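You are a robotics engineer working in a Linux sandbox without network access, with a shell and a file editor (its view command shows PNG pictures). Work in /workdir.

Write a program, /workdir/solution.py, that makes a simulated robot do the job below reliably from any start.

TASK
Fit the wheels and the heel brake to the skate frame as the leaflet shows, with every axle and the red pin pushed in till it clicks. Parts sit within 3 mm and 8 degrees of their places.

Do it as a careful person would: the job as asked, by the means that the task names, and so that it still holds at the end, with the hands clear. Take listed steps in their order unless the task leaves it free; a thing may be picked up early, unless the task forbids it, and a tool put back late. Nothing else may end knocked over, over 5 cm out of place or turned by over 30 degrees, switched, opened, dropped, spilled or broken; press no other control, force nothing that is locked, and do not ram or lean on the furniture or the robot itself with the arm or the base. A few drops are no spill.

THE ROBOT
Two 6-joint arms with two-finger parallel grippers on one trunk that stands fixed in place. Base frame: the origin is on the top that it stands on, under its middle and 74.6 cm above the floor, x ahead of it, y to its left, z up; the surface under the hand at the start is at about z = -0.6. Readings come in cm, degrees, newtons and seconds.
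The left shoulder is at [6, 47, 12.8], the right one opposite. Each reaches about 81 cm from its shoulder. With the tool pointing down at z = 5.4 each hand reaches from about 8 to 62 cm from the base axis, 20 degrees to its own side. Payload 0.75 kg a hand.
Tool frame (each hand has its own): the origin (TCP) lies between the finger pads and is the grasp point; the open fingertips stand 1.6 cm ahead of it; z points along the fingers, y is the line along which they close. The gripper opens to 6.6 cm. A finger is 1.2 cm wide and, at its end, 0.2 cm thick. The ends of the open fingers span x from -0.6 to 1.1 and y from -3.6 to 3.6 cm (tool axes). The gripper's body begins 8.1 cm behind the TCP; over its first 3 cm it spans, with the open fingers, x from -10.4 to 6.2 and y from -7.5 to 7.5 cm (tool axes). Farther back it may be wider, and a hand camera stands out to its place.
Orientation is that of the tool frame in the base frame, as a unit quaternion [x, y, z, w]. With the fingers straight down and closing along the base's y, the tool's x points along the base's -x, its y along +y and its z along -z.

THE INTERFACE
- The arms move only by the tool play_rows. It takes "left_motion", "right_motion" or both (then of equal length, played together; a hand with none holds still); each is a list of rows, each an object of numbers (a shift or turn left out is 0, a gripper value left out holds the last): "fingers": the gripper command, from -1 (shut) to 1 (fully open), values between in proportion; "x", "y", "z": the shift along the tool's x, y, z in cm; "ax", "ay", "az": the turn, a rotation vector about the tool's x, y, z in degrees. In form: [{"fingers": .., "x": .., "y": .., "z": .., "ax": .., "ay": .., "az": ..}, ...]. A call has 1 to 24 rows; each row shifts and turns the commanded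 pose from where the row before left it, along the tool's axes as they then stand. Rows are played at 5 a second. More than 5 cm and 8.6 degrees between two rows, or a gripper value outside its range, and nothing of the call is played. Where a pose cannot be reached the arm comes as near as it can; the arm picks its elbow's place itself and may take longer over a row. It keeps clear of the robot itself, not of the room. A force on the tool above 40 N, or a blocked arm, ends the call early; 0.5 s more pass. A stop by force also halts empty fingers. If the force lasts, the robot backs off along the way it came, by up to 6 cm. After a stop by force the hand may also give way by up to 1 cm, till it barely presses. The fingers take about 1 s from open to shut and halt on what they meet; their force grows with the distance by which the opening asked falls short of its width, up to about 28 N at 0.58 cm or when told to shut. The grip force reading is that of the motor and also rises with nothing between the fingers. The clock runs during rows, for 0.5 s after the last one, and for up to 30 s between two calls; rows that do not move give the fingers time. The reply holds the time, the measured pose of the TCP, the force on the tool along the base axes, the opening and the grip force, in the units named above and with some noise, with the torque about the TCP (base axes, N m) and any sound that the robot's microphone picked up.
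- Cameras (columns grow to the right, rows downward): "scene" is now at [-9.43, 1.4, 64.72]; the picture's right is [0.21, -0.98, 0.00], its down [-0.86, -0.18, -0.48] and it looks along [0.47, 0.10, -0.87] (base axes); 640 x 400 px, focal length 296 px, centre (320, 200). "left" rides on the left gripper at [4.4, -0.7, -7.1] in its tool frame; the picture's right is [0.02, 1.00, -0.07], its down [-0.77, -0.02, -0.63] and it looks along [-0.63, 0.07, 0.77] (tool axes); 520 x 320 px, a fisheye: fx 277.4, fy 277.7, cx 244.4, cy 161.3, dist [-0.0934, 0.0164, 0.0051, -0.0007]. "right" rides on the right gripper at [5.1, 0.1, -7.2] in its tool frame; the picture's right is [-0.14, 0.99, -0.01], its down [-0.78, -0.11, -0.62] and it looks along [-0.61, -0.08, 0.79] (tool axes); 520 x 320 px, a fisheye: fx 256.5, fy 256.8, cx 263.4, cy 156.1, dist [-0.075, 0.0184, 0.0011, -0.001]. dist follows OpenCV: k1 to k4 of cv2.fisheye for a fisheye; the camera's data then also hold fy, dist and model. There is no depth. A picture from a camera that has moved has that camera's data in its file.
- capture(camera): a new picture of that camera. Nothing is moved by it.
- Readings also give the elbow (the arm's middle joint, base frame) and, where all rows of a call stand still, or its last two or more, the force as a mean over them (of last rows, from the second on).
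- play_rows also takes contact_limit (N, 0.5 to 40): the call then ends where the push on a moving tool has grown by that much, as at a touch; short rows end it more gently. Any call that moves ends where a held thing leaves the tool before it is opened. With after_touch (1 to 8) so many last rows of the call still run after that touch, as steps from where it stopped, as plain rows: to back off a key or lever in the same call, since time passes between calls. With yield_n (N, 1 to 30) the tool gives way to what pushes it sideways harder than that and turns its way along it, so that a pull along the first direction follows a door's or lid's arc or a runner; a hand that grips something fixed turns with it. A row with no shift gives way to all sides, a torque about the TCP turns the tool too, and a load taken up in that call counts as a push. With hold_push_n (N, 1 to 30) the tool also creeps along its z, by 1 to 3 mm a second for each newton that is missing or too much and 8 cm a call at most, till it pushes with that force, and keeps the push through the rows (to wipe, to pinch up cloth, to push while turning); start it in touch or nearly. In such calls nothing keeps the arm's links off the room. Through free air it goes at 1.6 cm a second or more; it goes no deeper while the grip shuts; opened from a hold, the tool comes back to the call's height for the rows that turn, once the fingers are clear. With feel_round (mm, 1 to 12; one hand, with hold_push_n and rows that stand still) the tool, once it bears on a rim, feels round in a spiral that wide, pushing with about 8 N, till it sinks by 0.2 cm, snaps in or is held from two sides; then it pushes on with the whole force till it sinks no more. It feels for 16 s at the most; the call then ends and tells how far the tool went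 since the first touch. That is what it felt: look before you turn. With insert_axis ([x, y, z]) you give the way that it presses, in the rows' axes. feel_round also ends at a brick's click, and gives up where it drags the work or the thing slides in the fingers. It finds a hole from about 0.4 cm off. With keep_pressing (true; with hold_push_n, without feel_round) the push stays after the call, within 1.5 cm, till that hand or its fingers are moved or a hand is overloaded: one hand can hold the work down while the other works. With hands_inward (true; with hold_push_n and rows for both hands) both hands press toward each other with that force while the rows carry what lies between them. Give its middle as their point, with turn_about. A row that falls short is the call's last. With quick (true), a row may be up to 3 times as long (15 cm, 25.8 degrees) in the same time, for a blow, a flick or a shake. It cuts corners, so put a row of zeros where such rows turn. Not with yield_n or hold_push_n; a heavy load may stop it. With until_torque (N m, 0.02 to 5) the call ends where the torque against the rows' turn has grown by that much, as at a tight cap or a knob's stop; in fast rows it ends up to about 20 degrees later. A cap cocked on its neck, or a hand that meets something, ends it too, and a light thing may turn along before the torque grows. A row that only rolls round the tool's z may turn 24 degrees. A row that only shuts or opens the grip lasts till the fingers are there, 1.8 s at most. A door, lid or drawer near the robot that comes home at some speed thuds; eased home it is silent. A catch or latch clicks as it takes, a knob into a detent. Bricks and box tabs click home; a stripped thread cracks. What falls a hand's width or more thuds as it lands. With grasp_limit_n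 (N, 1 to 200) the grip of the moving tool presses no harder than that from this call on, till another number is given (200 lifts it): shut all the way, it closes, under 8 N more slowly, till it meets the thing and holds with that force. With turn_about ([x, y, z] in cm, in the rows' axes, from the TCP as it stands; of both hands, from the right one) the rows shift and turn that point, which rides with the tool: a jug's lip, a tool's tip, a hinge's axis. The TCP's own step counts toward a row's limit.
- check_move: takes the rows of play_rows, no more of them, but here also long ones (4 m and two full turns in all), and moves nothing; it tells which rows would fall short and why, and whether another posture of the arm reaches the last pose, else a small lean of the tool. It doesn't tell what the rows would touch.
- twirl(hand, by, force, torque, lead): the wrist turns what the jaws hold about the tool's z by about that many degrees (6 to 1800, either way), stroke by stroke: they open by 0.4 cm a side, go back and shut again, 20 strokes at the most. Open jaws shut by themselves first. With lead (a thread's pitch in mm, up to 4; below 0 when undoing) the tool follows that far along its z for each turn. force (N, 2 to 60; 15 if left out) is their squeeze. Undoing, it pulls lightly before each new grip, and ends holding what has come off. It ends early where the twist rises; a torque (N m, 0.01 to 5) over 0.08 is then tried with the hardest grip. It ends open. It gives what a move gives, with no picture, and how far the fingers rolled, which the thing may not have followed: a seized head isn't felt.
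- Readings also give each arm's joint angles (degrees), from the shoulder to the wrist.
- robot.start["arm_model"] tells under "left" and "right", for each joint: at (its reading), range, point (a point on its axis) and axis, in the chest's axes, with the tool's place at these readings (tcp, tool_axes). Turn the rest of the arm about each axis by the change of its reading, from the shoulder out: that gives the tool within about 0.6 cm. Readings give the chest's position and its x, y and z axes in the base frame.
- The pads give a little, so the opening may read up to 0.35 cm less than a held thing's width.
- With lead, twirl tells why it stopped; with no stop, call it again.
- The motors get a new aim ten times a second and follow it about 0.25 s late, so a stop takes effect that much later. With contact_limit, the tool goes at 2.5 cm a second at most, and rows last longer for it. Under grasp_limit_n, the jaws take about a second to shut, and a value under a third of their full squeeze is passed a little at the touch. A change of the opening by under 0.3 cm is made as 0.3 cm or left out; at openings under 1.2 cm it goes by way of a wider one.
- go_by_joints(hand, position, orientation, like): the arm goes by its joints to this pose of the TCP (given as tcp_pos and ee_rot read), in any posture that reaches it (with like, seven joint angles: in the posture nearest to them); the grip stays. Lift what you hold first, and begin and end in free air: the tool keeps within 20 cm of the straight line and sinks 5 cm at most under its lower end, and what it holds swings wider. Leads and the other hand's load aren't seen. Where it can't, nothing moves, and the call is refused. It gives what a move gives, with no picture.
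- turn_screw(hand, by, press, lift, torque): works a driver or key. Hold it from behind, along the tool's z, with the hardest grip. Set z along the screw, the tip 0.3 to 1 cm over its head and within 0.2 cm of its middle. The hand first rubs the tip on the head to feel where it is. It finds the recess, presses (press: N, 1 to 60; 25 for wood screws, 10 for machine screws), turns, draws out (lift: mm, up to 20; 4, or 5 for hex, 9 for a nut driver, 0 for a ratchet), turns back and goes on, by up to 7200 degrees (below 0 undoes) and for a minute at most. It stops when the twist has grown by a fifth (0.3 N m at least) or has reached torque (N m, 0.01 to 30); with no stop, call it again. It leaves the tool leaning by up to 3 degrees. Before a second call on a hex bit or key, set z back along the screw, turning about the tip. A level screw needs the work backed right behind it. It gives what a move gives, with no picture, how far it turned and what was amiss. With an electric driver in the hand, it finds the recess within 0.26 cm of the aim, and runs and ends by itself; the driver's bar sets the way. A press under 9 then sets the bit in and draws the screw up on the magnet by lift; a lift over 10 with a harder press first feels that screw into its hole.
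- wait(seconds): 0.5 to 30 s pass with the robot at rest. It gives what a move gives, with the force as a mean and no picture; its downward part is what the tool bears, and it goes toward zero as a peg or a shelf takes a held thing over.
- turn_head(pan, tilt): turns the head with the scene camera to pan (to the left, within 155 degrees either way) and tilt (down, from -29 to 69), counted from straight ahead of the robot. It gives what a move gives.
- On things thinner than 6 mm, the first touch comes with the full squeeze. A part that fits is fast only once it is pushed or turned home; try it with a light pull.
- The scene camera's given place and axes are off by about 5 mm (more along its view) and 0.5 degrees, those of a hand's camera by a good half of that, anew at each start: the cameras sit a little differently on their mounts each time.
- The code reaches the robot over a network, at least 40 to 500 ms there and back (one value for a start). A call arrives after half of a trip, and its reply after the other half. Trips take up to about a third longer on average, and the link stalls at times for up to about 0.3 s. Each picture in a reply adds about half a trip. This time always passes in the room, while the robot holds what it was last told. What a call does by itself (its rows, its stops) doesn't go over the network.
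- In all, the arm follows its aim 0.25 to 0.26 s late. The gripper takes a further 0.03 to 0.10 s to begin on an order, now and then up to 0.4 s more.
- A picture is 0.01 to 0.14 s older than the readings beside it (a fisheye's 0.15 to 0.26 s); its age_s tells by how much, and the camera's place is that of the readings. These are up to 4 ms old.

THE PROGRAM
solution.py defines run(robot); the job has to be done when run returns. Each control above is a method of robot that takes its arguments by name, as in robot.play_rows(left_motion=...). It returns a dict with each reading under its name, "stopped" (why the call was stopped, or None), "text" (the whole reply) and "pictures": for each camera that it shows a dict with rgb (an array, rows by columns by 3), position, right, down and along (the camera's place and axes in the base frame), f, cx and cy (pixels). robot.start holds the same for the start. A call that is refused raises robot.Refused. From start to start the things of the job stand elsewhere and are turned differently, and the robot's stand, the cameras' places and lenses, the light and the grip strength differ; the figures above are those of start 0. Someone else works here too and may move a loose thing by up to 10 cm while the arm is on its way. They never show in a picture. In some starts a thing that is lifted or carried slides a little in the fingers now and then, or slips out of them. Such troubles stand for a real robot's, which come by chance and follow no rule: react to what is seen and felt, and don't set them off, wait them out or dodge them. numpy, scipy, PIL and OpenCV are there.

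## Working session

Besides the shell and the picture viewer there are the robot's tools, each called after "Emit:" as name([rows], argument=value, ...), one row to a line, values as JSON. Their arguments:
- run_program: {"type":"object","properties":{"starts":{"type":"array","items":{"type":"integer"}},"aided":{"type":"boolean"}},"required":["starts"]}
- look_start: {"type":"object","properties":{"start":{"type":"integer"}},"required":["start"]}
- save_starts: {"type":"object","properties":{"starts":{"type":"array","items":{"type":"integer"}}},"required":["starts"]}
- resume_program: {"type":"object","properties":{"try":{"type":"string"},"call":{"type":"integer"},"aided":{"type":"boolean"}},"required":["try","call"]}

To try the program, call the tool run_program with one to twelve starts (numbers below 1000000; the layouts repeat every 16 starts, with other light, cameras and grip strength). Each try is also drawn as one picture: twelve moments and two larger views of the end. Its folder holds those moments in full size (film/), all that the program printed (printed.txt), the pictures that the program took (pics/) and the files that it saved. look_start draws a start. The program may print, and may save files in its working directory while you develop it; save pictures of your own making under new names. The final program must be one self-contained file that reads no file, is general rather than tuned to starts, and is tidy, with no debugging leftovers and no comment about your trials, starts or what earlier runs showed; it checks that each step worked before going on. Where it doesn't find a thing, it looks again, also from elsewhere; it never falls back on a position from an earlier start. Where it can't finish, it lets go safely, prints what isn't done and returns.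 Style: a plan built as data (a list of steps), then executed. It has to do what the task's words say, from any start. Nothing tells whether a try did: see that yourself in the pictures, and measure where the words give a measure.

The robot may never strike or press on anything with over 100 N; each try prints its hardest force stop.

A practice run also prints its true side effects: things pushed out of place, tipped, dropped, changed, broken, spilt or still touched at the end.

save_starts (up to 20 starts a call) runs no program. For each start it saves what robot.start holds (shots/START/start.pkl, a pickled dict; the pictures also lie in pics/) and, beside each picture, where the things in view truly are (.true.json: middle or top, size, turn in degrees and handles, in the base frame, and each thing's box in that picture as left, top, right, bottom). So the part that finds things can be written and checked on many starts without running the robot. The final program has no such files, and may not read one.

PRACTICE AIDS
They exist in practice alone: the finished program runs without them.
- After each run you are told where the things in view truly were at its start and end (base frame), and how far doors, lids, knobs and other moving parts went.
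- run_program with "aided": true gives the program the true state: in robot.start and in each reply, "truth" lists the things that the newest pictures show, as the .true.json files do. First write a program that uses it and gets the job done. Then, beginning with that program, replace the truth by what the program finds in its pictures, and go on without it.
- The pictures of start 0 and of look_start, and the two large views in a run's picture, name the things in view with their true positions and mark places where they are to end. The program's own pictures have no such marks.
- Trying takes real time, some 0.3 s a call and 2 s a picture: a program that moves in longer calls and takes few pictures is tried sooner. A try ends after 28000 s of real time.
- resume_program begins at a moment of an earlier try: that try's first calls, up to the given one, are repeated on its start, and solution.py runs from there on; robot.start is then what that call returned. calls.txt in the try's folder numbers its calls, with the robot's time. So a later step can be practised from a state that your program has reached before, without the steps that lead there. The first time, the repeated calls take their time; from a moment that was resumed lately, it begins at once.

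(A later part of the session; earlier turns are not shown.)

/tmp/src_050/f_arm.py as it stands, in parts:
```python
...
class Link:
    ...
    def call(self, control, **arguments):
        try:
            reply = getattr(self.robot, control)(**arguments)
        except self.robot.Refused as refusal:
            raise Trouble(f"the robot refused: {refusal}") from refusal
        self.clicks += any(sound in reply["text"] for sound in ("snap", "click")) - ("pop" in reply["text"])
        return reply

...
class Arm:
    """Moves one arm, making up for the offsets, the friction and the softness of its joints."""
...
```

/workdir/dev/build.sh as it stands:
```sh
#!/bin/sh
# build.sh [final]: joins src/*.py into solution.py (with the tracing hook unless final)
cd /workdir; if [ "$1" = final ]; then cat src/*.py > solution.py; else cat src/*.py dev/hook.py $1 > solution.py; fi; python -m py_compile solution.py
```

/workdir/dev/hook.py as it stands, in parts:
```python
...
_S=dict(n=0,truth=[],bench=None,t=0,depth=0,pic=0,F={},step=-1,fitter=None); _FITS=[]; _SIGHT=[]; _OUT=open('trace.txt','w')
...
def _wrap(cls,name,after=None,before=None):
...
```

Emit:
run_program(starts=[432,433,434,435,436,437,438,439,440,441,442,443])

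```text
start 432: the program ran to its end; ended at 884 s after 507 calls; force stops 0; side effects: none; picture: runs/050_start432/film.png
truly, at the start (base frame, cm): white wheel middle [38.5, 29.1, 3.6], turned 81.0 degrees; orange wheel middle [31.8, 30.2, 3.8], turned 81.0 degrees; orange wheel middle [40.0, 38.3, 3.8], turned -100.0 degrees; white wheel middle [33.3, 39.3, 3.6], turned 81.0 degrees; brake holder middle [31.6, -16.8, 1.2], turned -91.0 degrees; brake pad middle [42.0, -26.9, 1.3], turned -109.0 degrees; gold axle middle [22.4, -7.1, 1.4], turned -90.0 degrees; gold axle middle [22.4, -11.1, 1.4], turned -90.0 degrees; gold axle middle [22.4, -15.1, 1.4], turned -90.0 degrees; black axle middle [22.8, -19.1, 1.4], turned -90.0 degrees; red pin middle [22.8, -23.1, 1.3], turned -90.0 degrees; axle rest middle [22.2, -15.1, 0.4], turned -90.0 degrees; wheel rack middle [35.9, 34.3, 0.7], turned -99.0 degrees; skate leaflet middle [61.5, 5.3, 12.7], turned -75.0 degrees
truly, at the end (base frame, cm): white wheel middle [29.5, -2.0, 6.0], turned 99.0 degrees; orange wheel middle [28.2, 5.7, 6.0], turned 100.0 degrees; orange wheel middle [26.9, 13.4, 6.0], turned -81.0 degrees; white wheel middle [25.6, 21.1, 6.0], turned 100.0 degrees; brake holder middle [30.1, -5.8, 5.8], turned -80.0 degrees; brake pad middle [30.6, -8.5, 7.5], turned -80.0 degrees; gold axle middle [24.9, 20.9, 6.0], turned -81.0 degrees; gold axle middle [26.2, 13.2, 6.0], turned -81.0 degrees; gold axle middle [27.5, 5.5, 6.0], turned -81.0 degrees; black axle middle [28.7, -2.2, 6.0], turned -81.0 degrees; red pin middle [29.9, -8.6, 6.7], turned -79.0 degrees; wheel rack middle [35.7, 34.4, 0.7], turned -99.0 degrees; axle rest middle [22.1, -15.6, 0.4],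 turned -90.0 degrees
Done: white wheel into place 4
Done: orange wheel into place 3
Done: orange wheel into place 2
Done: white wheel into place 1
Done: gold axle through wheel 1
Done: gold axle through wheel 2
Done: gold axle through wheel 3
Done: brake holder onto the heel
Done: black axle through the holder and wheel 4
Done: brake pad into the holder
Done: red pin through the holder and the pad

start 433: the program ran to its end; ended at 945 s after 508 calls; force stops 0; side effects: none; picture: runs/050_start433/film.png
truly, at the start (base frame, cm): white wheel middle [34.8, 31.4, 3.3], turned 58.0 degrees; orange wheel middle [29.0, 35.0, 3.6], turned 58.0 degrees; orange wheel middle [39.7, 39.2, 3.6], turned -122.0 degrees; white wheel middle [33.9, 42.8, 3.3], turned 58.0 degrees; brake holder middle [36.0, -21.9, 1.0], turned -100.0 degrees; brake pad middle [47.1, -17.1, 1.1], turned -69.0 degrees; gold axle middle [24.4, -21.0, 1.2], turned -118.0 degrees; gold axle middle [22.5, -24.6, 1.2], turned -118.0 degrees; gold axle middle [20.6, -28.1, 1.2], turned -118.0 degrees; black axle middle [19.0, -31.8, 1.2], turned -118.0 degrees; red pin middle [17.2, -35.3, 1.1], turned -118.0 degrees; axle rest middle [20.4, -28.0, 0.2], turned -118.0 degrees; skate leaflet middle [60.2, 7.9, 12.4], turned -81.0 degrees; wheel rack middle [34.4, 37.1, 0.5], turned -122.0 degrees
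truly, at the end (base frame, cm): white wheel middle [37.7, 19.7, 5.8], turned -98.0 degrees; orange wheel middle [36.5, 12.0, 5.8], turned -98.0 degrees; orange wheel middle [35.4, 4.3, 5.8], turned 82.0 degrees; white wheel middle [34.2, -3.4, 5.8], turned -99.0 degrees; brake holder middle [33.6, -7.2, 5.6], turned -98.0 degrees; brake pad middle [33.2, -9.9, 7.3], turned -98.0 degrees; gold axle middle [37.0, 19.8, 5.8], turned -99.0 degrees; gold axle middle [35.8, 12.1, 5.8], turned -99.0 degrees; gold axle middle [34.6, 4.4, 5.8], turned -99.0 degrees; black axle middle [33.4, -3.3, 5.8], turned -99.0 degrees; red pin middle [32.5, -9.8, 6.4], turned -98.0 degrees; wheel rack middle [34.2, 37.2, 0.5], turned -122.0 degrees; axle rest middle [20.2, -28.3, 0.2], turned -118.0 degrees
Done: white wheel into place 4
Done: orange wheel into place 3
Done: orange wheel into place 2
Done: white wheel into place 1
Done: gold axle through wheel 1
Done: gold axle through wheel 2
Done: gold axle through wheel 3
Done: brake holder onto the heel
Done: black axle through the holder and wheel 4
Done: brake pad into the holder
red pin through the holder and the pad: the red pin hasn't clicked home; trying again
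Done: red pin through the holder and the pad

start 434: the program ran to its end; ended at 999 s after 540 calls; force stops 0; side effects: none; picture: runs/050_start434/film.png
truly, at the start (base frame, cm): white wheel middle [47.8, 18.5, 3.7], turned 58.0 degrees; orange wheel middle [42.2, 22.2, 3.9], turned -122.0 degrees; orange wheel middle [52.7, 26.2, 3.9], turned 58.0 degrees; white wheel middle [47.0, 29.9, 3.7], turned 58.0 degrees; brake holder middle [29.2, -24.9, 1.4], turned -138.0 degrees; brake pad middle [27.5, -36.7, 1.4], turned -106.0 degrees; gold axle middle [12.6, -7.9, 1.5], turned -108.0 degrees; gold axle middle [11.4, -11.7, 1.5], turned -108.0 degrees; gold axle middle [10.1, -15.5, 1.5], turned -108.0 degrees; black axle middle [9.2, -19.4, 1.5], turned -108.0 degrees; red pin middle [8.0, -23.2, 1.4], turned -108.0 degrees; skate leaflet middle [51.8, -11.7, 12.8], turned -114.0 degrees; axle rest middle [9.9, -15.4, 0.6], turned -108.0 degrees; wheel rack middle [47.4, 24.2, 0.8], turned -122.0 degrees
truly, at the end (base frame, cm): white wheel middle [34.1, 13.6, 6.1], turned 77.0 degrees; orange wheel middle [32.4, 5.9, 6.1], turned -102.0 degrees; orange wheel middle [30.6, -1.7, 6.1], turned -103.0 degrees; white wheel middle [28.9, -9.3, 6.1], turned -103.0 degrees; brake holder middle [28.0, -13.0, 6.0], turned -102.0 degrees; brake pad middle [27.4, -15.7, 7.6], turned -102.0 degrees; gold axle middle [33.4, 13.7, 6.1], turned -103.0 degrees; gold axle middle [31.6, 6.1, 6.1], turned -103.0 degrees; gold axle middle [29.9, -1.5, 6.1], turned -103.0 degrees; black axle middle [28.2, -9.1, 6.1], turned -103.0 degrees; red pin middle [26.8, -15.5, 6.8], turned -102.0 degrees; axle rest middle [9.8, -15.9, 0.6], turned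 -108.0 degrees; wheel rack middle [46.9, 24.5, 0.8], turned -123.0 degrees
Done: white wheel into place 4
Done: orange wheel into place 3
Done: orange wheel into place 2
Done: white wheel into place 1
Done: gold axle through wheel 1
Done: gold axle through wheel 2
Done: gold axle through wheel 3
Done: brake holder onto the heel
Done: black axle through the holder and wheel 4
Done: brake pad into the holder
Done: red pin through the holder and the pad

start 435: the program ran to its end; ended at 1025 s after 559 calls; force stops 0; side effects: none; picture: runs/050_start435/film.png
truly, at the start (base frame, cm): white wheel middle [26.7, 52.8, 4.2], turned 119.0 degrees; orange wheel middle [20.8, 49.4, 4.4], turned 119.0 degrees; orange wheel middle [22.3, 60.8, 4.4], turned 119.0 degrees; white wheel middle [16.3, 57.6, 4.2], turned 119.0 degrees; brake holder middle [35.8, -9.1, 1.8], turned -78.0 degrees; brake pad middle [46.9, -2.2, 1.9], turned -63.0 degrees; gold axle middle [19.8, -20.2, 2.0], turned -96.0 degrees; gold axle middle [20.6, -8.3, 2.0], turned -96.0 degrees; gold axle middle [19.8, -16.2, 2.0], turned -96.0 degrees; black axle middle [20.2, -12.2, 2.0], turned -96.0 degrees; red pin middle [19.4, -24.2, 1.9], turned -96.0 degrees; axle rest middle [19.6, -16.2, 1.0], turned -96.0 degrees; skate leaflet middle [44.1, 23.7, 13.3], turned -85.0 degrees
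truly, at the end (base frame, cm): white wheel middle [30.2, 9.9, 6.6], turned 102.0 degrees; orange wheel middle [27.0, 25.1, 6.6], turned 102.0 degrees; orange wheel middle [28.6, 17.5, 6.6], turned -78.0 degrees; white wheel middle [25.4, 32.7, 6.6], turned 102.0 degrees; brake holder middle [31.0, 6.1, 6.4], turned -78.0 degrees; brake pad middle [31.5, 3.4, 8.1], turned -78.0 degrees; gold axle middle [27.9, 17.3, 6.6], turned -78.0 degrees; gold axle middle [24.7, 32.6, 6.6], turned -78.0 degrees; gold axle middle [26.3, 25.0, 6.6], turned -78.0 degrees; black axle middle [29.5, 9.7, 6.6], turned -78.0 degrees; red pin middle [30.9, 3.3, 7.3], turned -77.0 degrees; wheel rack middle [21.3, 55.1, 1.3], turned -61.0 degrees; skate leaflet middle [44.1, 23.7, 13.3], turned -85.0 degrees; axle rest middle [19.6, -16.5, 1.0], turned -96.0 degrees
Done: white wheel into place 4
orange wheel into place 3: stopped in row 10 (left hand): the held thing left the tool; the commanded pose is now the measured one; trying again
Done: orange wheel into place 3
Done: orange wheel into place 2
white wheel into place 1: stopped in row 5 (left hand): the held thing left the tool; the commanded pose is now the measured one; trying again
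Done: white wheel into place 1
Done: gold axle through wheel 1
Done: gold axle through wheel 2
Done: gold axle through wheel 3
Done: brake holder onto the heel
Done: black axle through the holder and wheel 4
Done: brake pad into the holder
Done: red pin through the holder and the pad

start 436: the program ran to its end; ended at 1125 s after 522 calls; force stops 0; side effects: none; picture: runs/050_start436/film.png
truly, at the start (base frame, cm): white wheel middle [28.0, 27.2, 4.1], turned 103.0 degrees; orange wheel middle [21.4, 25.6, 4.3], turned 103.0 degrees; orange wheel middle [26.0, 36.1, 4.3], turned 103.0 degrees; white wheel middle [19.3, 34.9, 4.1], turned -77.0 degrees; brake holder middle [35.5, -24.4, 1.8], turned -114.0 degrees; brake pad middle [51.7, -30.7, 1.8], turned -94.0 degrees; gold axle middle [23.6, -24.6, 1.9], turned -73.0 degrees; gold axle middle [24.7, -28.5, 1.9], turned -73.0 degrees; gold axle middle [25.9, -32.3, 1.9], turned -73.0 degrees; black axle middle [27.4, -36.0, 1.9], turned -73.0 degrees; red pin middle [28.5, -39.9, 1.8], turned -73.0 degrees; axle rest middle [25.6, -32.4, 1.0], turned -73.0 degrees; skate leaflet middle [58.2, -0.1, 13.2], turned -92.0 degrees; wheel rack middle [23.7, 31.0, 1.2], turned -77.0 degrees
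truly, at the end (base frame, cm): white wheel middle [32.3, -8.5, 6.5], turned 100.0 degrees; orange wheel middle [30.9, -0.9, 6.5], turned 100.0 degrees; orange wheel middle [29.5, 6.8, 6.5], turned 100.0 degrees; white wheel middle [28.2, 14.5, 6.5], turned -80.0 degrees; brake holder middle [32.9, -12.4, 6.3], turned -79.0 degrees; brake pad middle [33.4, -15.0, 8.0], turned -79.0 degrees; gold axle middle [27.4, 14.4, 6.5], turned -80.0 degrees; gold axle middle [28.8, 6.7, 6.5], turned -80.0 degrees; gold axle middle [30.2, -1.0, 6.5], turned -80.0 degrees; black axle middle [31.5, -8.7, 6.5], turned -80.0 degrees; red pin middle [32.7, -15.2, 7.2], turned -79.0 degrees; axle rest middle [25.6, -32.7, 1.0], turned -73.0 degrees; wheel rack middle [23.3, 31.0, 1.2], turned -77.0 degrees
Done: white wheel into place 4
Done: orange wheel into place 3
Done: orange wheel into place 2
Done: white wheel into place 1
Done: gold axle through wheel 1
Done: gold axle through wheel 2
Done: gold axle through wheel 3
brake holder onto the heel: the brake holder is not where it was; trying again
Done: brake holder onto the heel
Done: black axle through the holder and wheel 4
Done: brake pad into the holder
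Done: red pin through the holder and the pad

start 437: the program ran to its end; ended at 1015 s after 554 calls; force stops 0; side effects: none; picture: runs/050_start437/film.png
truly, at the start (base frame, cm): white wheel middle [32.1, 37.5, 3.3], turned 46.0 degrees; orange wheel middle [27.1, 42.1, 3.5], turned 47.0 degrees; orange wheel middle [38.3, 44.2, 3.5], turned 47.0 degrees; white wheel middle [33.4, 48.9, 3.3], turned 47.0 degrees; brake holder middle [29.1, -26.1, 1.0], turned -88.0 degrees; brake pad middle [31.4, -17.0, 1.0], turned -91.0 degrees; gold axle middle [14.1, -13.9, 1.1], turned -76.0 degrees; gold axle middle [15.1, -17.8, 1.1], turned -76.0 degrees; gold axle middle [17.3, -25.5, 1.1], turned -76.0 degrees; black axle middle [16.0, -21.7, 1.1], turned -75.0 degrees; red pin middle [18.3, -29.4, 1.0], turned -76.0 degrees; axle rest middle [15.8, -21.8, 0.2], turned -76.0 degrees; skate leaflet middle [62.1, 1.3, 12.4], turned -112.0 degrees; wheel rack middle [32.8, 43.2, 0.4], turned -133.0 degrees
truly, at the end (base frame, cm): white wheel middle [36.0, 21.5, 5.7], turned -98.0 degrees; orange wheel middle [34.9, 13.8, 5.7], turned -98.0 degrees; orange wheel middle [33.8, 6.1, 5.7], turned -98.0 degrees; white wheel middle [32.7, -1.7, 5.7], turned -98.0 degrees; brake holder middle [32.1, -5.5, 5.5], turned -98.0 degrees; brake pad middle [31.7, -8.2, 7.2], turned -98.0 degrees; gold axle middle [35.2, 21.6, 5.7], turned -98.0 degrees; gold axle middle [34.1, 13.9, 5.7], turned -98.0 degrees; gold axle middle [33.0, 6.1, 5.7], turned -98.0 degrees; black axle middle [31.9, -1.6, 5.7], turned -98.0 degrees; red pin middle [31.0, -8.1, 6.4], turned -97.0 degrees; wheel rack middle [32.6, 43.3, 0.4], turned -133.0 degrees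; axle rest middle [15.9, -22.3, 0.2], turned -77.0 degrees
Done: white wheel into place 4
Done: orange wheel into place 3
Done: orange wheel into place 2
Done: white wheel into place 1
Done: gold axle through wheel 1
Done: gold axle through wheel 2
Done: gold axle through wheel 3
Done: brake holder onto the heel
Done: black axle through the holder and wheel 4
Done: brake pad into the holder
Done: red pin through the holder and the pad

start 438: the program ran to its end; ended at 1550 s after 768 calls; force stops 0; side effects: none; picture: runs/050_start438/film.png
truly, at the start (base frame, cm): white wheel middle [26.9, 46.1, 4.1], turned 74.0 degrees; orange wheel middle [20.3, 47.9, 4.3], turned 74.0 degrees; orange wheel middle [29.3, 54.9, 4.3], turned 74.0 degrees; white wheel middle [22.8, 56.8, 4.1], turned 74.0 degrees; brake holder middle [38.5, -11.3, 1.8], turned -66.0 degrees; brake pad middle [31.1, -7.3, 1.8], turned -88.0 degrees; gold axle middle [23.8, -14.1, 1.9], turned -87.0 degrees; gold axle middle [24.0, -18.1, 1.9], turned -87.0 degrees; gold axle middle [24.2, -22.1, 1.9], turned -87.0 degrees; black axle middle [24.8, -26.1, 1.9], turned -87.0 degrees; red pin middle [25.0, -30.1, 1.8], turned -87.0 degrees; skate leaflet middle [55.9, 7.7, 13.2], turned -81.0 degrees; axle rest middle [24.0, -22.1, 1.0], turned -87.0 degrees; wheel rack middle [24.9, 51.5, 1.2], turned -106.0 degrees
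truly, at the end (base frame, cm): white wheel middle [25.5, 29.1, 6.5], turned -87.0 degrees; orange wheel middle [25.8, 21.3, 6.5], turned -87.0 degrees; orange wheel middle [26.2, 13.5, 6.5], turned -88.0 degrees; white wheel middle [26.5, 5.7, 6.5], turned -88.0 degrees; brake holder middle [26.6, 1.9, 6.4], turned -88.0 degrees; brake pad middle [26.6, -0.7, 8.0], turned -88.0 degrees; gold axle middle [25.1, 21.3, 6.5], turned -88.0 degrees; gold axle middle [25.4, 13.5, 6.5], turned -88.0 degrees; gold axle middle [24.8, 29.1, 6.5], turned -88.0 degrees; black axle middle [25.7, 5.7, 6.5], turned -88.0 degrees; red pin middle [26.0, -0.8, 7.2], turned -89.0 degrees; wheel rack middle [25.4, 51.5, 1.2], turned -109.0 degrees; axle rest middle [23.9, -22.6, 1.0], turned -87.0 degrees
Done: white wheel into place 4
Done: orange wheel into place 3
Done: orange wheel into place 2
Done: white wheel into place 1
Done: gold axle through wheel 1
Done: gold axle through wheel 2
Done: gold axle through wheel 3
Done: brake holder onto the heel
Done: black axle through the holder and wheel 4
Done: brake pad into the holder
red pin through the holder and the pad: the red pin hasn't clicked home; trying again
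red pin through the holder and the pad: the red pin hasn't clicked home; trying again
red pin through the holder and the pad: the red pin hasn't clicked home; trying again
red pin through the holder and the pad: the red pin hasn't clicked home; trying again
red pin through the holder and the pad: the red pin hasn't clicked home; trying again
red pin through the holder and the pad: the red pin hasn't clicked home; trying again
red pin through the holder and the pad: the red pin hasn't clicked home; trying again
Done: red pin through the holder and the pad

start 439: the program ran to its end; ended at 893 s after 498 calls; force stops 0; side effects: none; picture: runs/050_start439/film.png
truly, at the start (base frame, cm): white wheel middle [51.6, 31.7, 4.1], turned 95.0 degrees; orange wheel middle [44.8, 31.0, 4.3], turned 95.0 degrees; orange wheel middle [50.8, 40.8, 4.3], turned 95.0 degrees; white wheel middle [44.0, 40.3, 4.1], turned 95.0 degrees; brake holder middle [40.8, -13.5, 1.8], turned -130.0 degrees; brake pad middle [36.8, -27.4, 1.8], turned -142.0 degrees; gold axle middle [18.4, -13.8, 1.9], turned -127.0 degrees; gold axle middle [16.0, -17.0, 1.9], turned -127.0 degrees; gold axle middle [13.5, -20.2, 1.9], turned -127.0 degrees; black axle middle [11.4, -23.6, 1.9], turned -127.0 degrees; red pin middle [9.0, -26.8, 1.8], turned -127.0 degrees; axle rest middle [13.3, -20.0, 1.0], turned -127.0 degrees; wheel rack middle [47.8, 36.0, 1.2], turned -85.0 degrees; skate leaflet middle [63.0, 2.9, 13.2], turned -97.0 degrees
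truly, at the end (base frame, cm): white wheel middle [33.1, -0.3, 6.5], turned 82.0 degrees; orange wheel middle [34.2, 7.5, 6.5], turned 82.0 degrees; orange wheel middle [35.4, 15.2, 6.5], turned 81.0 degrees; white wheel middle [36.5, 22.9, 6.5], turned 82.0 degrees; brake holder middle [32.5, -4.1, 6.3], turned -98.0 degrees; brake pad middle [32.2, -6.8, 8.0], turned -98.0 degrees; gold axle middle [35.8, 23.0, 6.5], turned -98.0 degrees; gold axle middle [34.6, 15.3, 6.5], turned -98.0 degrees; gold axle middle [33.5, 7.6, 6.5], turned -98.0 degrees; black axle middle [32.4, -0.1, 6.5], turned -98.0 degrees; red pin middle [31.5, -6.6, 7.2], turned -98.0 degrees; wheel rack middle [47.6, 36.0, 1.2], turned -85.0 degrees; axle rest middle [13.2, -20.2, 1.0], turned -128.0 degrees
Done: white wheel into place 4
Done: orange wheel into place 3
Done: orange wheel into place 2
Done: white wheel into place 1
Done: gold axle through wheel 1
Done: gold axle through wheel 2
Done: gold axle through wheel 3
Done: brake holder onto the heel
Done: black axle through the holder and wheel 4
Done: brake pad into the holder
Done: red pin through the holder and the pad

start 440: the program ran to its end; ended at 1017 s after 566 calls; force stops 0; side effects: none; picture: runs/050_start440/film.png
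truly, at the start (base frame, cm): white wheel middle [41.4, 31.6, 3.2], turned 79.0 degrees; orange wheel middle [34.7, 32.7, 3.5], turned 79.0 degrees; orange wheel middle [43.0, 40.6, 3.5], turned 79.0 degrees; white wheel middle [36.4, 41.9, 3.2], turned 79.0 degrees; brake holder middle [35.3, -29.9, 0.9], turned -106.0 degrees; brake pad middle [55.0, -27.1, 1.0], turned -101.0 degrees; gold axle middle [10.6, -15.2, 1.1], turned -78.0 degrees; gold axle middle [11.5, -19.1, 1.1], turned -78.0 degrees; gold axle middle [12.4, -23.0, 1.1], turned -78.0 degrees; black axle middle [13.6, -26.8, 1.1], turned -78.0 degrees; red pin middle [14.4, -30.7, 1.0], turned -78.0 degrees; skate leaflet middle [61.0, 3.2, 12.3], turned -104.0 degrees; axle rest middle [12.1, -23.0, 0.1], turned -78.0 degrees; wheel rack middle [38.9, 36.8, 0.4], turned -101.0 degrees
truly, at the end (base frame, cm): white wheel middle [32.3, -8.1, 5.6], turned -93.0 degrees; orange wheel middle [32.7, -0.4, 5.6], turned 87.0 degrees; orange wheel middle [33.1, 7.4, 5.6], turned -93.0 degrees; white wheel middle [33.5, 15.2, 5.6], turned -93.0 degrees; brake holder middle [32.0, -12.0, 5.5], turned -92.0 degrees; brake pad middle [31.9, -14.7, 7.1], turned -93.0 degrees; gold axle middle [32.8, 15.2, 5.7], turned -93.0 degrees; gold axle middle [32.3, 7.5, 5.7], turned -93.0 degrees; gold axle middle [31.9, -0.3, 5.7], turned -93.0 degrees; black axle middle [31.5, -8.1, 5.7], turned -93.0 degrees; red pin middle [31.2, -14.7, 6.3], turned -92.0 degrees; wheel rack middle [38.6, 36.8, 0.4], turned -101.0 degrees; axle rest middle [12.1, -23.2, 0.1], turned -78.0 degrees
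Done: white wheel into place 4
Done: orange wheel into place 3
Done: orange wheel into place 2
Done: white wheel into place 1
Done: gold axle through wheel 1
Done: gold axle through wheel 2
Done: gold axle through wheel 3
Done: brake holder onto the heel
Done: black axle through the holder and wheel 4
Done: brake pad into the holder
Done: red pin through the holder and the pad

start 441: the program ran to its end; ended at 1043 s after 523 calls; force stops 0; side effects: none; picture: runs/050_start441/film.png
truly, at the start (base frame, cm): white wheel middle [35.8, 23.8, 3.8], turned 89.0 degrees; orange wheel middle [29.0, 23.8, 4.0], turned 89.0 degrees; orange wheel middle [36.0, 33.1, 4.0], turned -91.0 degrees; white wheel middle [29.2, 33.1, 3.8], turned 89.0 degrees; brake holder middle [55.7, -23.1, 1.4], turned -37.0 degrees; brake pad middle [55.2, -37.4, 1.5], turned -89.0 degrees; gold axle middle [19.0, -23.0, 1.6], turned -49.0 degrees; gold axle middle [21.6, -26.0, 1.6], turned -49.0 degrees; gold axle middle [24.2, -29.1, 1.6], turned -49.0 degrees; black axle middle [27.1, -31.9, 1.6], turned -49.0 degrees; red pin middle [29.7, -34.9, 1.5], turned -49.0 degrees; axle rest middle [24.0, -29.2, 0.6], turned -49.0 degrees; wheel rack middle [32.5, 28.5, 0.9], turned -91.0 degrees; skate leaflet middle [61.9, 7.4, 12.8], turned -77.0 degrees
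truly, at the end (base frame, cm): white wheel middle [38.8, -14.6, 6.2], turned -83.0 degrees; orange wheel middle [37.8, -6.9, 6.2], turned 97.0 degrees; orange wheel middle [36.9, 0.9, 6.2], turned -83.0 degrees; white wheel middle [36.0, 8.6, 6.2], turned 97.0 degrees; brake holder middle [39.2, -18.5, 6.0], turned -83.0 degrees; brake pad middle [39.6, -21.2, 7.7], turned -82.0 degrees; gold axle middle [35.2, 8.5, 6.2], turned -83.0 degrees; gold axle middle [36.2, 0.8, 6.2], turned -83.0 degrees; gold axle middle [37.1, -7.0, 6.2], turned -83.0 degrees; black axle middle [38.0, -14.7, 6.2], turned -83.0 degrees; red pin middle [38.9, -21.3, 6.9], turned -82.0 degrees; axle rest middle [24.0, -29.3, 0.6], turned -49.0 degrees; wheel rack middle [32.3, 28.5, 0.9], turned -91.0 degrees
Done: white wheel into place 4
Done: orange wheel into place 3
Done: orange wheel into place 2
Done: white wheel into place 1
Done: gold axle through wheel 1
Done: gold axle through wheel 2
Done: gold axle through wheel 3
Done: brake holder onto the heel
Done: black axle through the holder and wheel 4
Done: brake pad into the holder
Done: red pin through the holder and the pad

start 442: the program ran to its end; ended at 901 s after 524 calls; force stops 0; side effects: none; picture: runs/050_start442/film.png
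truly, at the start (base frame, cm): white wheel middle [32.9, 31.2, 3.4], turned 115.0 degrees; orange wheel middle [26.8, 28.3, 3.6], turned 115.0 degrees; orange wheel middle [29.1, 39.5, 3.6], turned 115.0 degrees; white wheel middle [22.9, 36.8, 3.4], turned 115.0 degrees; brake holder middle [39.0, -24.6, 1.0], turned -60.0 degrees; brake pad middle [52.1, -29.2, 1.1], turned -92.0 degrees; gold axle middle [23.5, -22.6, 1.2], turned -85.0 degrees; gold axle middle [23.8, -26.5, 1.2], turned -85.0 degrees; gold axle middle [24.2, -30.5, 1.2], turned -85.0 degrees; black axle middle [24.8, -34.5, 1.2], turned -85.0 degrees; red pin middle [25.2, -38.5, 1.1], turned -85.0 degrees; axle rest middle [23.9, -30.6, 0.2], turned -85.0 degrees; skate leaflet middle [62.9, 3.1, 12.4], turned -65.0 degrees; wheel rack middle [27.9, 34.0, 0.5], turned -65.0 degrees
truly, at the end (base frame, cm): white wheel middle [29.0, 12.6, 5.8], turned 101.0 degrees; orange wheel middle [31.8, -2.8, 5.8], turned 101.0 degrees; orange wheel middle [30.4, 4.9, 5.8], turned 101.0 degrees; white wheel middle [33.2, -10.4, 5.8], turned 100.0 degrees; brake holder middle [34.0, -14.2, 5.6], turned -79.0 degrees; brake pad middle [34.5, -16.8, 7.3], turned -79.0 degrees; gold axle middle [28.3, 12.5, 5.8], turned -79.0 degrees; gold axle middle [29.7, 4.8, 5.8], turned -79.0 degrees; gold axle middle [31.1, -2.9, 5.8], turned -79.0 degrees; black axle middle [32.5, -10.6, 5.8], turned -79.0 degrees; red pin middle [33.8, -17.0, 6.5], turned -78.0 degrees; axle rest middle [23.8, -31.2, 0.2], turned -86.0 degrees; wheel rack middle [27.6, 33.9, 0.5], turned -66.0 degrees
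Done: white wheel into place 4
Done: orange wheel into place 3
Done: orange wheel into place 2
Done: white wheel into place 1
Done: gold axle through wheel 1
Done: gold axle through wheel 2
Done: gold axle through wheel 3
Done: brake holder onto the heel
Done: black axle through the holder and wheel 4
Done: brake pad into the holder
Done: red pin through the holder and the pad

start 443: the program ran to its end; ended at 970 s after 542 calls; force stops 0; side effects: none; picture: runs/050_start443/film.png
truly, at the start (base frame, cm): white wheel middle [27.3, 44.0, 3.2], turned 101.0 degrees; orange wheel middle [20.7, 42.6, 3.4], turned 101.0 degrees; orange wheel middle [25.6, 53.0, 3.4], turned 101.0 degrees; white wheel middle [18.9, 51.7, 3.2], turned 101.0 degrees; brake holder middle [37.8, -21.2, 0.9], turned -113.0 degrees; brake pad middle [61.2, -12.5, 0.9], turned -109.0 degrees; gold axle middle [16.3, -3.0, 1.0], turned -47.0 degrees; gold axle middle [19.0, -5.9, 1.0], turned -47.0 degrees; gold axle middle [21.7, -8.8, 1.0], turned -47.0 degrees; black axle middle [24.7, -11.5, 1.0], turned -47.0 degrees; red pin middle [27.5, -14.4, 0.9], turned -47.0 degrees; axle rest middle [21.6, -9.0, 0.1], turned -47.0 degrees; skate leaflet middle [52.1, 13.0, 12.3], turned -91.0 degrees; wheel rack middle [23.1, 47.9, 0.3], turned -79.0 degrees
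truly, at the end (base frame, cm): white wheel middle [33.8, 4.3, 5.6], turned 94.0 degrees; orange wheel middle [33.2, 12.1, 5.6], turned 94.0 degrees; orange wheel middle [32.7, 19.8, 5.6], turned -86.0 degrees; white wheel middle [32.1, 27.6, 5.6], turned -86.0 degrees; brake holder middle [34.1, 0.4, 5.4], turned -85.0 degrees; brake pad middle [34.3, -2.3, 7.1], turned -85.0 degrees; gold axle middle [31.3, 27.5, 5.6], turned -86.0 degrees; gold axle middle [31.9, 19.8, 5.6], turned -86.0 degrees; gold axle middle [32.5, 12.0, 5.6], turned -86.0 degrees; black axle middle [33.1, 4.2, 5.6], turned -86.0 degrees; red pin middle [33.5, -2.3, 6.3], turned -85.0 degrees; wheel rack middle [24.8, 48.4, 0.3], turned -76.0 degrees
Done: white wheel into place 4
Done: orange wheel into place 3
Done: orange wheel into place 2
Done: white wheel into place 1
Done: gold axle through wheel 1
Done: gold axle through wheel 2
Done: gold axle through wheel 3
Done: brake holder onto the heel
Done: black axle through the holder and wheel 4
Done: brake pad into the holder
red pin through the holder and the pad: the red pin hasn't clicked home; trying again
Done: red pin through the holder and the pad
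```

```bash
cd /workdir; cp solution.py /tmp/solution_050.py; awk '$1>=450' runs/050_start438/calls.txt | awk '{printf "%s%s", ($4=="capture"?" C":""), ($4=="capture"?$1" ":".")}' ; echo; python - <<'E'
import cv2,numpy as np,glob
fs=sorted(glob.glob('/workdir/runs/050_start438/pics/*.png'))[-42:]
ims=[]
for f in fs:
    im=cv2.imread(f)[::-1,::-1]
    im=np.ascontiguousarray(im[70:300,140:360])
    cv2.putText(im,f.split('/')[-1][:-4],(4,14),0,0.5,(0,255,255),1); ims.append(im)
cv2.imwrite('/tmp/a.png',np.vstack([np.hstack(ims[i:i+7]) for i in range(0,42,7)]))
E
```

```text
. C451 . C453 ... C457 . C459 ... C463 .. C466 . C468 .. C471 .. C474 .. C477 .. C480 ... C484 . C486 . C488 ........ C497 .... C502 . C504 ................................ C537 .. C540 ... C544 ................. C562 .. C565 ... C569 ................... C589 .. C592 ... C596 ................. C614 .. C617 ... C621 ................... C641 .. C644  C645 . C647 ........... C659 ... C663 ................. C681 .. C684  C685 . C687 ........ C696 ... C700 ................. C718 .. C721  C722 . C724 ....... C732 ... C736 ................. C754 .. C757  C758 . C760 ...... C767 .
```

View /tmp/a.png

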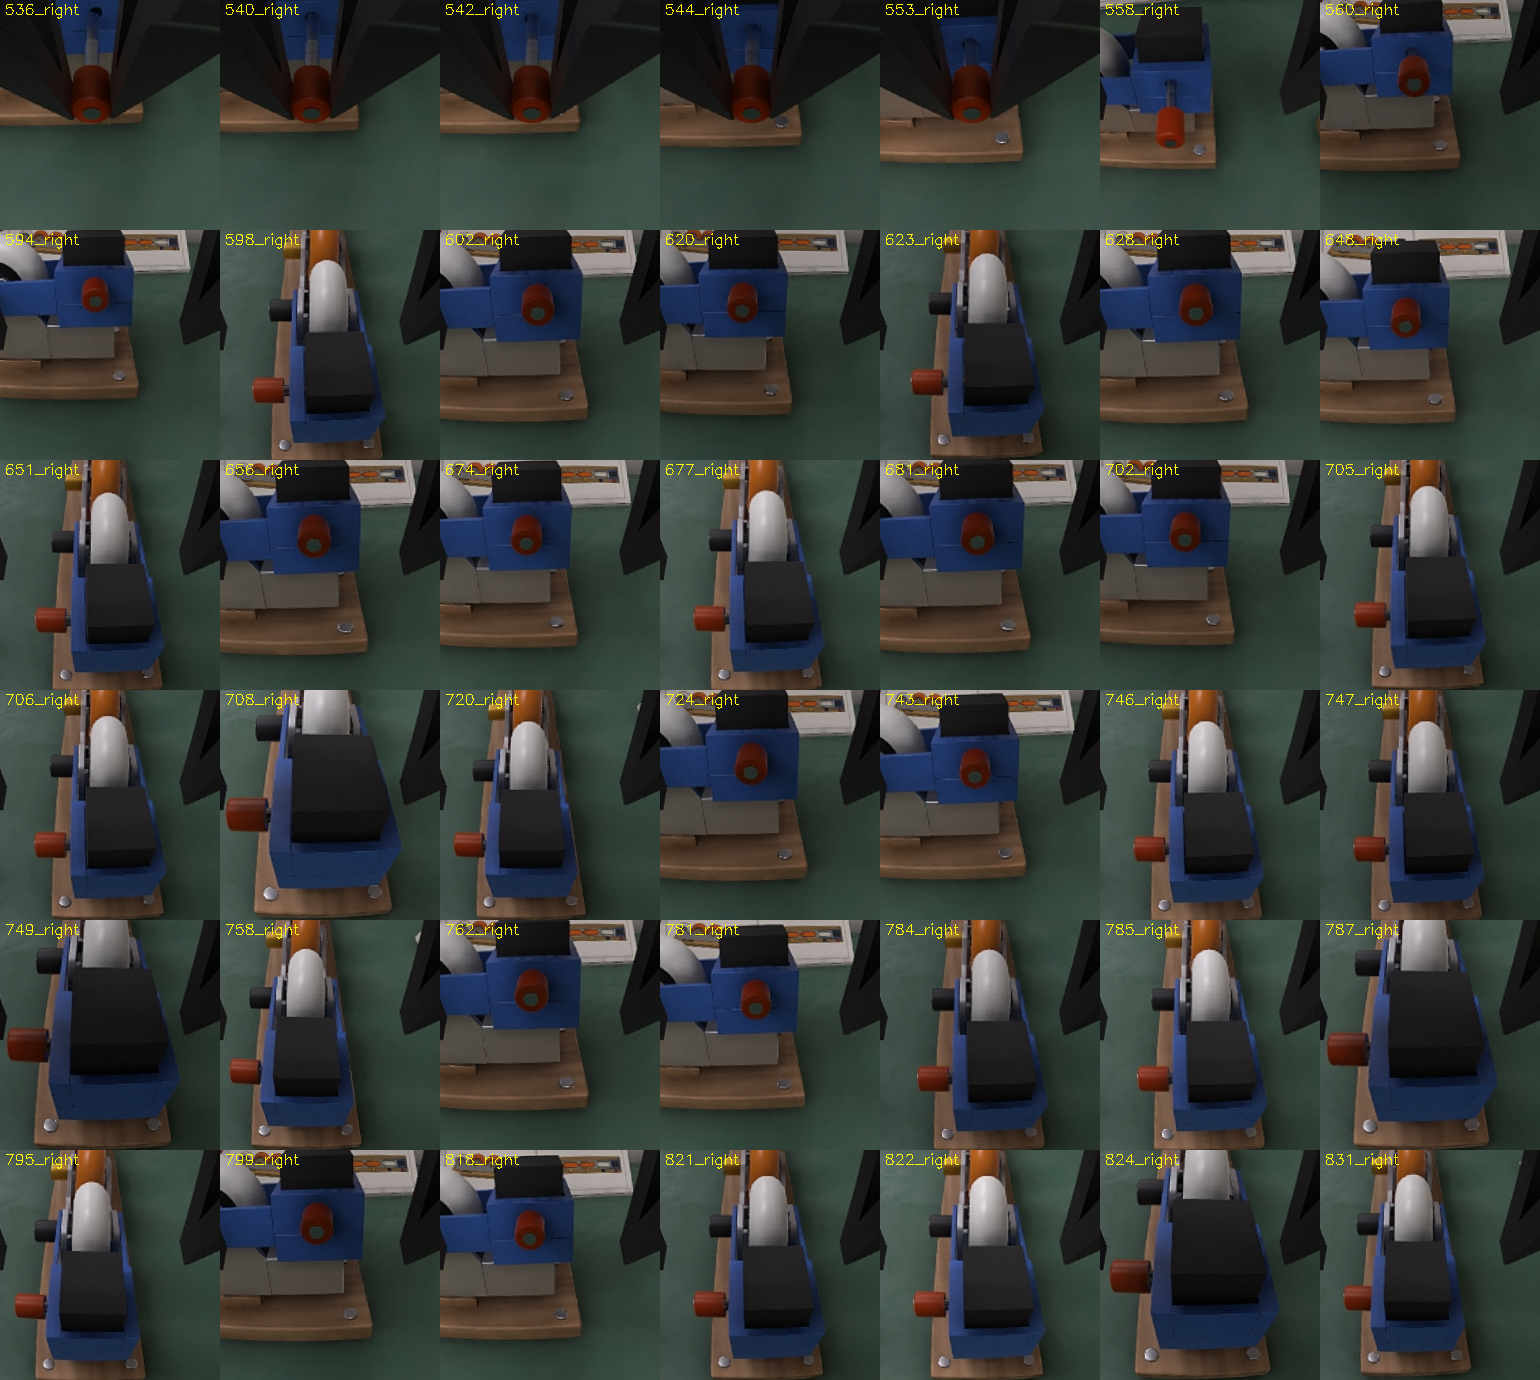

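```bash
cd /workdir && sed -n 1,66p src/c_models.py; grep -n "class Grip" -A22 src/e_things.py; grep -n "FINGERTIP" src/*.py | head -4
```

```text
# ---------------------------------------------------------------- the things
# Each thing has x along the axles, y towards the skate's toe and z up.

AXLE_HEIGHT = 6.57
AXLE_PLACES = (11.7, 3.9, -3.9, -11.7)
FRAME_SIDE = 1.95
HOLDER_SIDE = 2.3
HOLDER_REACH = 6.53
HOLDER_SEAT = shift(0, AXLE_PLACES[3] - HOLDER_REACH, 4.5)
POCKET_FLOOR = 1.56
POCKET_RIM = 3.68
PIN_HEIGHT = 2.72
HEAD_LENGTH = 1.6
PAD_BORE = np.array([1.48, 0, 1.14])


def frame_shape():
    xs, valley, top = (1.54, 1.94), AXLE_HEIGHT - 1.1, AXLE_HEIGHT + 1.1
    wall = plate(xs, [(14.47, 1.95), (14.47, valley), (-14.5, valley), (-15.2, 4.46), (-15.2, 1.95)])
    wall += join(plate(xs, [(y + 2.82, valley), (y + 1.22, top), (y - 1.22, top), (y - 2.82, valley)])
                 for y in AXLE_PLACES)
    channel = (wall + wall.at(MIRROR_X) + box((-1.54, 1.54), (14.47, -15.2), (1.95, 2.38))).welded()
    holes = join(hole(x, y, AXLE_HEIGHT, 0.44, facing) for y in AXLE_PLACES for x, facing in zip(xs, (-1, 1)))
    heel = box((-1.93, 1.93), (-15.2, -19.44), (1.98, 4.46))
    peg = cone(4.46, 0.4, 5.39, 0.4, (False, False)) + cone(5.39, 0.4, 5.71, 0.18, (False, True))
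    board = box((-3.94, 3.94), (16.83, -20.83), (0, 1.26)).painted(WOOD)
    screws = join(hole(1.29, y, x, 0.42, 1).at(UPRIGHT) for x in (-2.98, 2.98) for y in (15.75, -19.76))
    metal = channel + holes + holes.at(MIRROR_X) + heel + peg.at(shift(0, -17.48, 0) @ UPRIGHT)
    return board + screws + metal.painted(PALE)


def wheel_shape(radius, colours):
    angles = np.radians(np.arange(-90, 91, 7.5))
    profile = np.c_[1.19 * np.sin(angles), radius - 1.25 + 1.24 * np.cos(angles), np.sin(angles), np.cos(angles)]
    tyre = join(ring(x, r, normal, False) for x, r, *normal in profile)
    hub = ring(1.18, 2.15, (1, 0)) + ring(1.16, 1.1, (1, 0)) + ring(1.49, 0.39, (1, 0))
    boss = lathed([(x, 0.6) for x in (-1.5, 1.5)]) + lathed([(x, 1.1) for x in (-1.188, 1.188)])
    solids = lathed(profile[::4, :2] * (0.98, 1)).painted(colours) + lathed([(x, 2.15) for x in (-1.18, 1.18)])
    return solids + boss.painted(PALE | DARK) + tyre + hub + hub.at(MIRROR_X)


def pin_shape(head, shaft, length, colours):
    end = -HEAD_LENGTH
    knob = cone(end + 0.08, head, 0, head) + cone(end, head - 0.05, end + 0.08, head, (True, False))
    button = cone(end - 0.09, 0.285, end, 0.285, (True, False)) + ring(end, 0.285, (-1, 1))
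    shank = cone(0, shaft, length - 0.35, shaft, (False, False)) + cone(length - 0.35, shaft, length, shaft / 2, (False, True))
    shape = knob.painted(colours) + (button + shank).painted(PALE | DARK)
    shape.gleams = True
    return shape


def holder_shape():
    outer, inner, walls = HOLDER_SIDE, 1.55, (POCKET_FLOOR, POCKET_RIM)
    side = box((inner, outer), (-2.25, 2.25), walls) + box((2.0, outer), (2.25, 7.62), (0.93, 3.05))
    end = box((-inner, inner), (1.86, 2.25), walls)
    floor = box((-outer, outer), (-2.25, 2.25), (0, POCKET_FLOOR))
    holes = (hole(outer, HOLDER_REACH, 2.0, 0.48, 1) + hole(2.0, HOLDER_REACH, 2.0, 0.48, -1)
             + hole(outer, 0, PIN_HEIGHT, 0.33, 1) + hole(inner, 0, PIN_HEIGHT, 0.33, -1))
    body = (side + side.at(MIRROR_X) + end + end.at(MIRROR_Y) + floor).welded().painted(BLUE)
    return body + holes + holes.at(MIRROR_X) + hole(POCKET_FLOOR, 0.74, 0, 0.44, 1).at(UPRIGHT)


def pad_shape():
    bore = hole(*PAD_BORE, 0.38, 1)
    return box((-1.48, 1.48), (-1.78, 1.78), (0, 3.8)) + bore + bore.at(MIRROR_X)

119:class Grip:
120-    """The tool's pose on a part, the part's width there, and how much less this grip is liked."""
121-
122-    spare = 1.6
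123-    sink = None
124-
125-    def __init__(self, point, yaw, pitch, width, cost=0, posture=SAME):
126-        self.pose = shift(point) @ posture @ turn(yaw * Z) @ turn(-pitch * Y) @ DOWN @ shift(-FINGERTIP)
127-        self.width, self.cost = width, cost
128-
129-
130-class BossGrip(Grip):
131-    """For a wheel that lies flat, too wide for the fingers: they rest on its bearing and pinch the boss."""
132-
133-    spare = 0.9
134-    sink = X
135-
136-    def __init__(self, yaw, pitch):
137-        super().__init__((-1.95, 0, 0.005 * -abs(pitch)), yaw, pitch, 1.2, 14 - 0.1 * abs(pitch))
138-
139-
140-class Part(Thing):
141-    """A thing to fit. It comes to its seat along its way: through free air, then through tight places.
src/e_things.py:5:FINGERTIP = np.array([0.3, 0, 1.4])
src/e_things.py:126:        self.pose = shift(point) @ posture @ turn(yaw * Z) @ turn(-pitch * Y) @ DOWN @ shift(-FINGERTIP)
src/h_bench.py:143:        aim = shift(-eye - distance * unit(FINGERTIP + 0.5 * X - eye))
src/i_job.py:103:        firm, slid = (view.fit(part.shape, part.pose, leeway(arm.pose @ shift(FINGERTIP), *play), self.bench.screen(part))
```

```bash
cd /workdir && cat > dev/x_red.py <<'E'

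# ======== dev only: heel parts only; a picture in each pinch
_plan=make_plan
def make_plan():
    p=_plan(); return [p[0]]+p[7:]
_wrap(Arm,'slide',lambda s,r,goal,speed=1,force=None:'gap %.2f'%s.gap if _sys._getframe(2).f_code.co_name=='pinch_home' else None)
_gap=Arm.set_gap
def _gap2(s,g):
    mine=_sys._getframe(1).f_code.co_name=='pinch_home' and g==0
    if mine: cv2.imwrite('pinch%d_a.png'%_S['n'],s.link.call('capture',camera=s.side)['pictures'][s.side]['rgb'][::-1,::-1,::-1])
    _gap(s,g)
    if mine: cv2.imwrite('pinch%d_b.png'%_S['n'],s.link.call('capture',camera=s.side)['pictures'][s.side]['rgb'][::-1,::-1,::-1])
Arm.set_gap=_gap2
E
dev/build.sh dev/x_red.py
```

```text
(no output)
```

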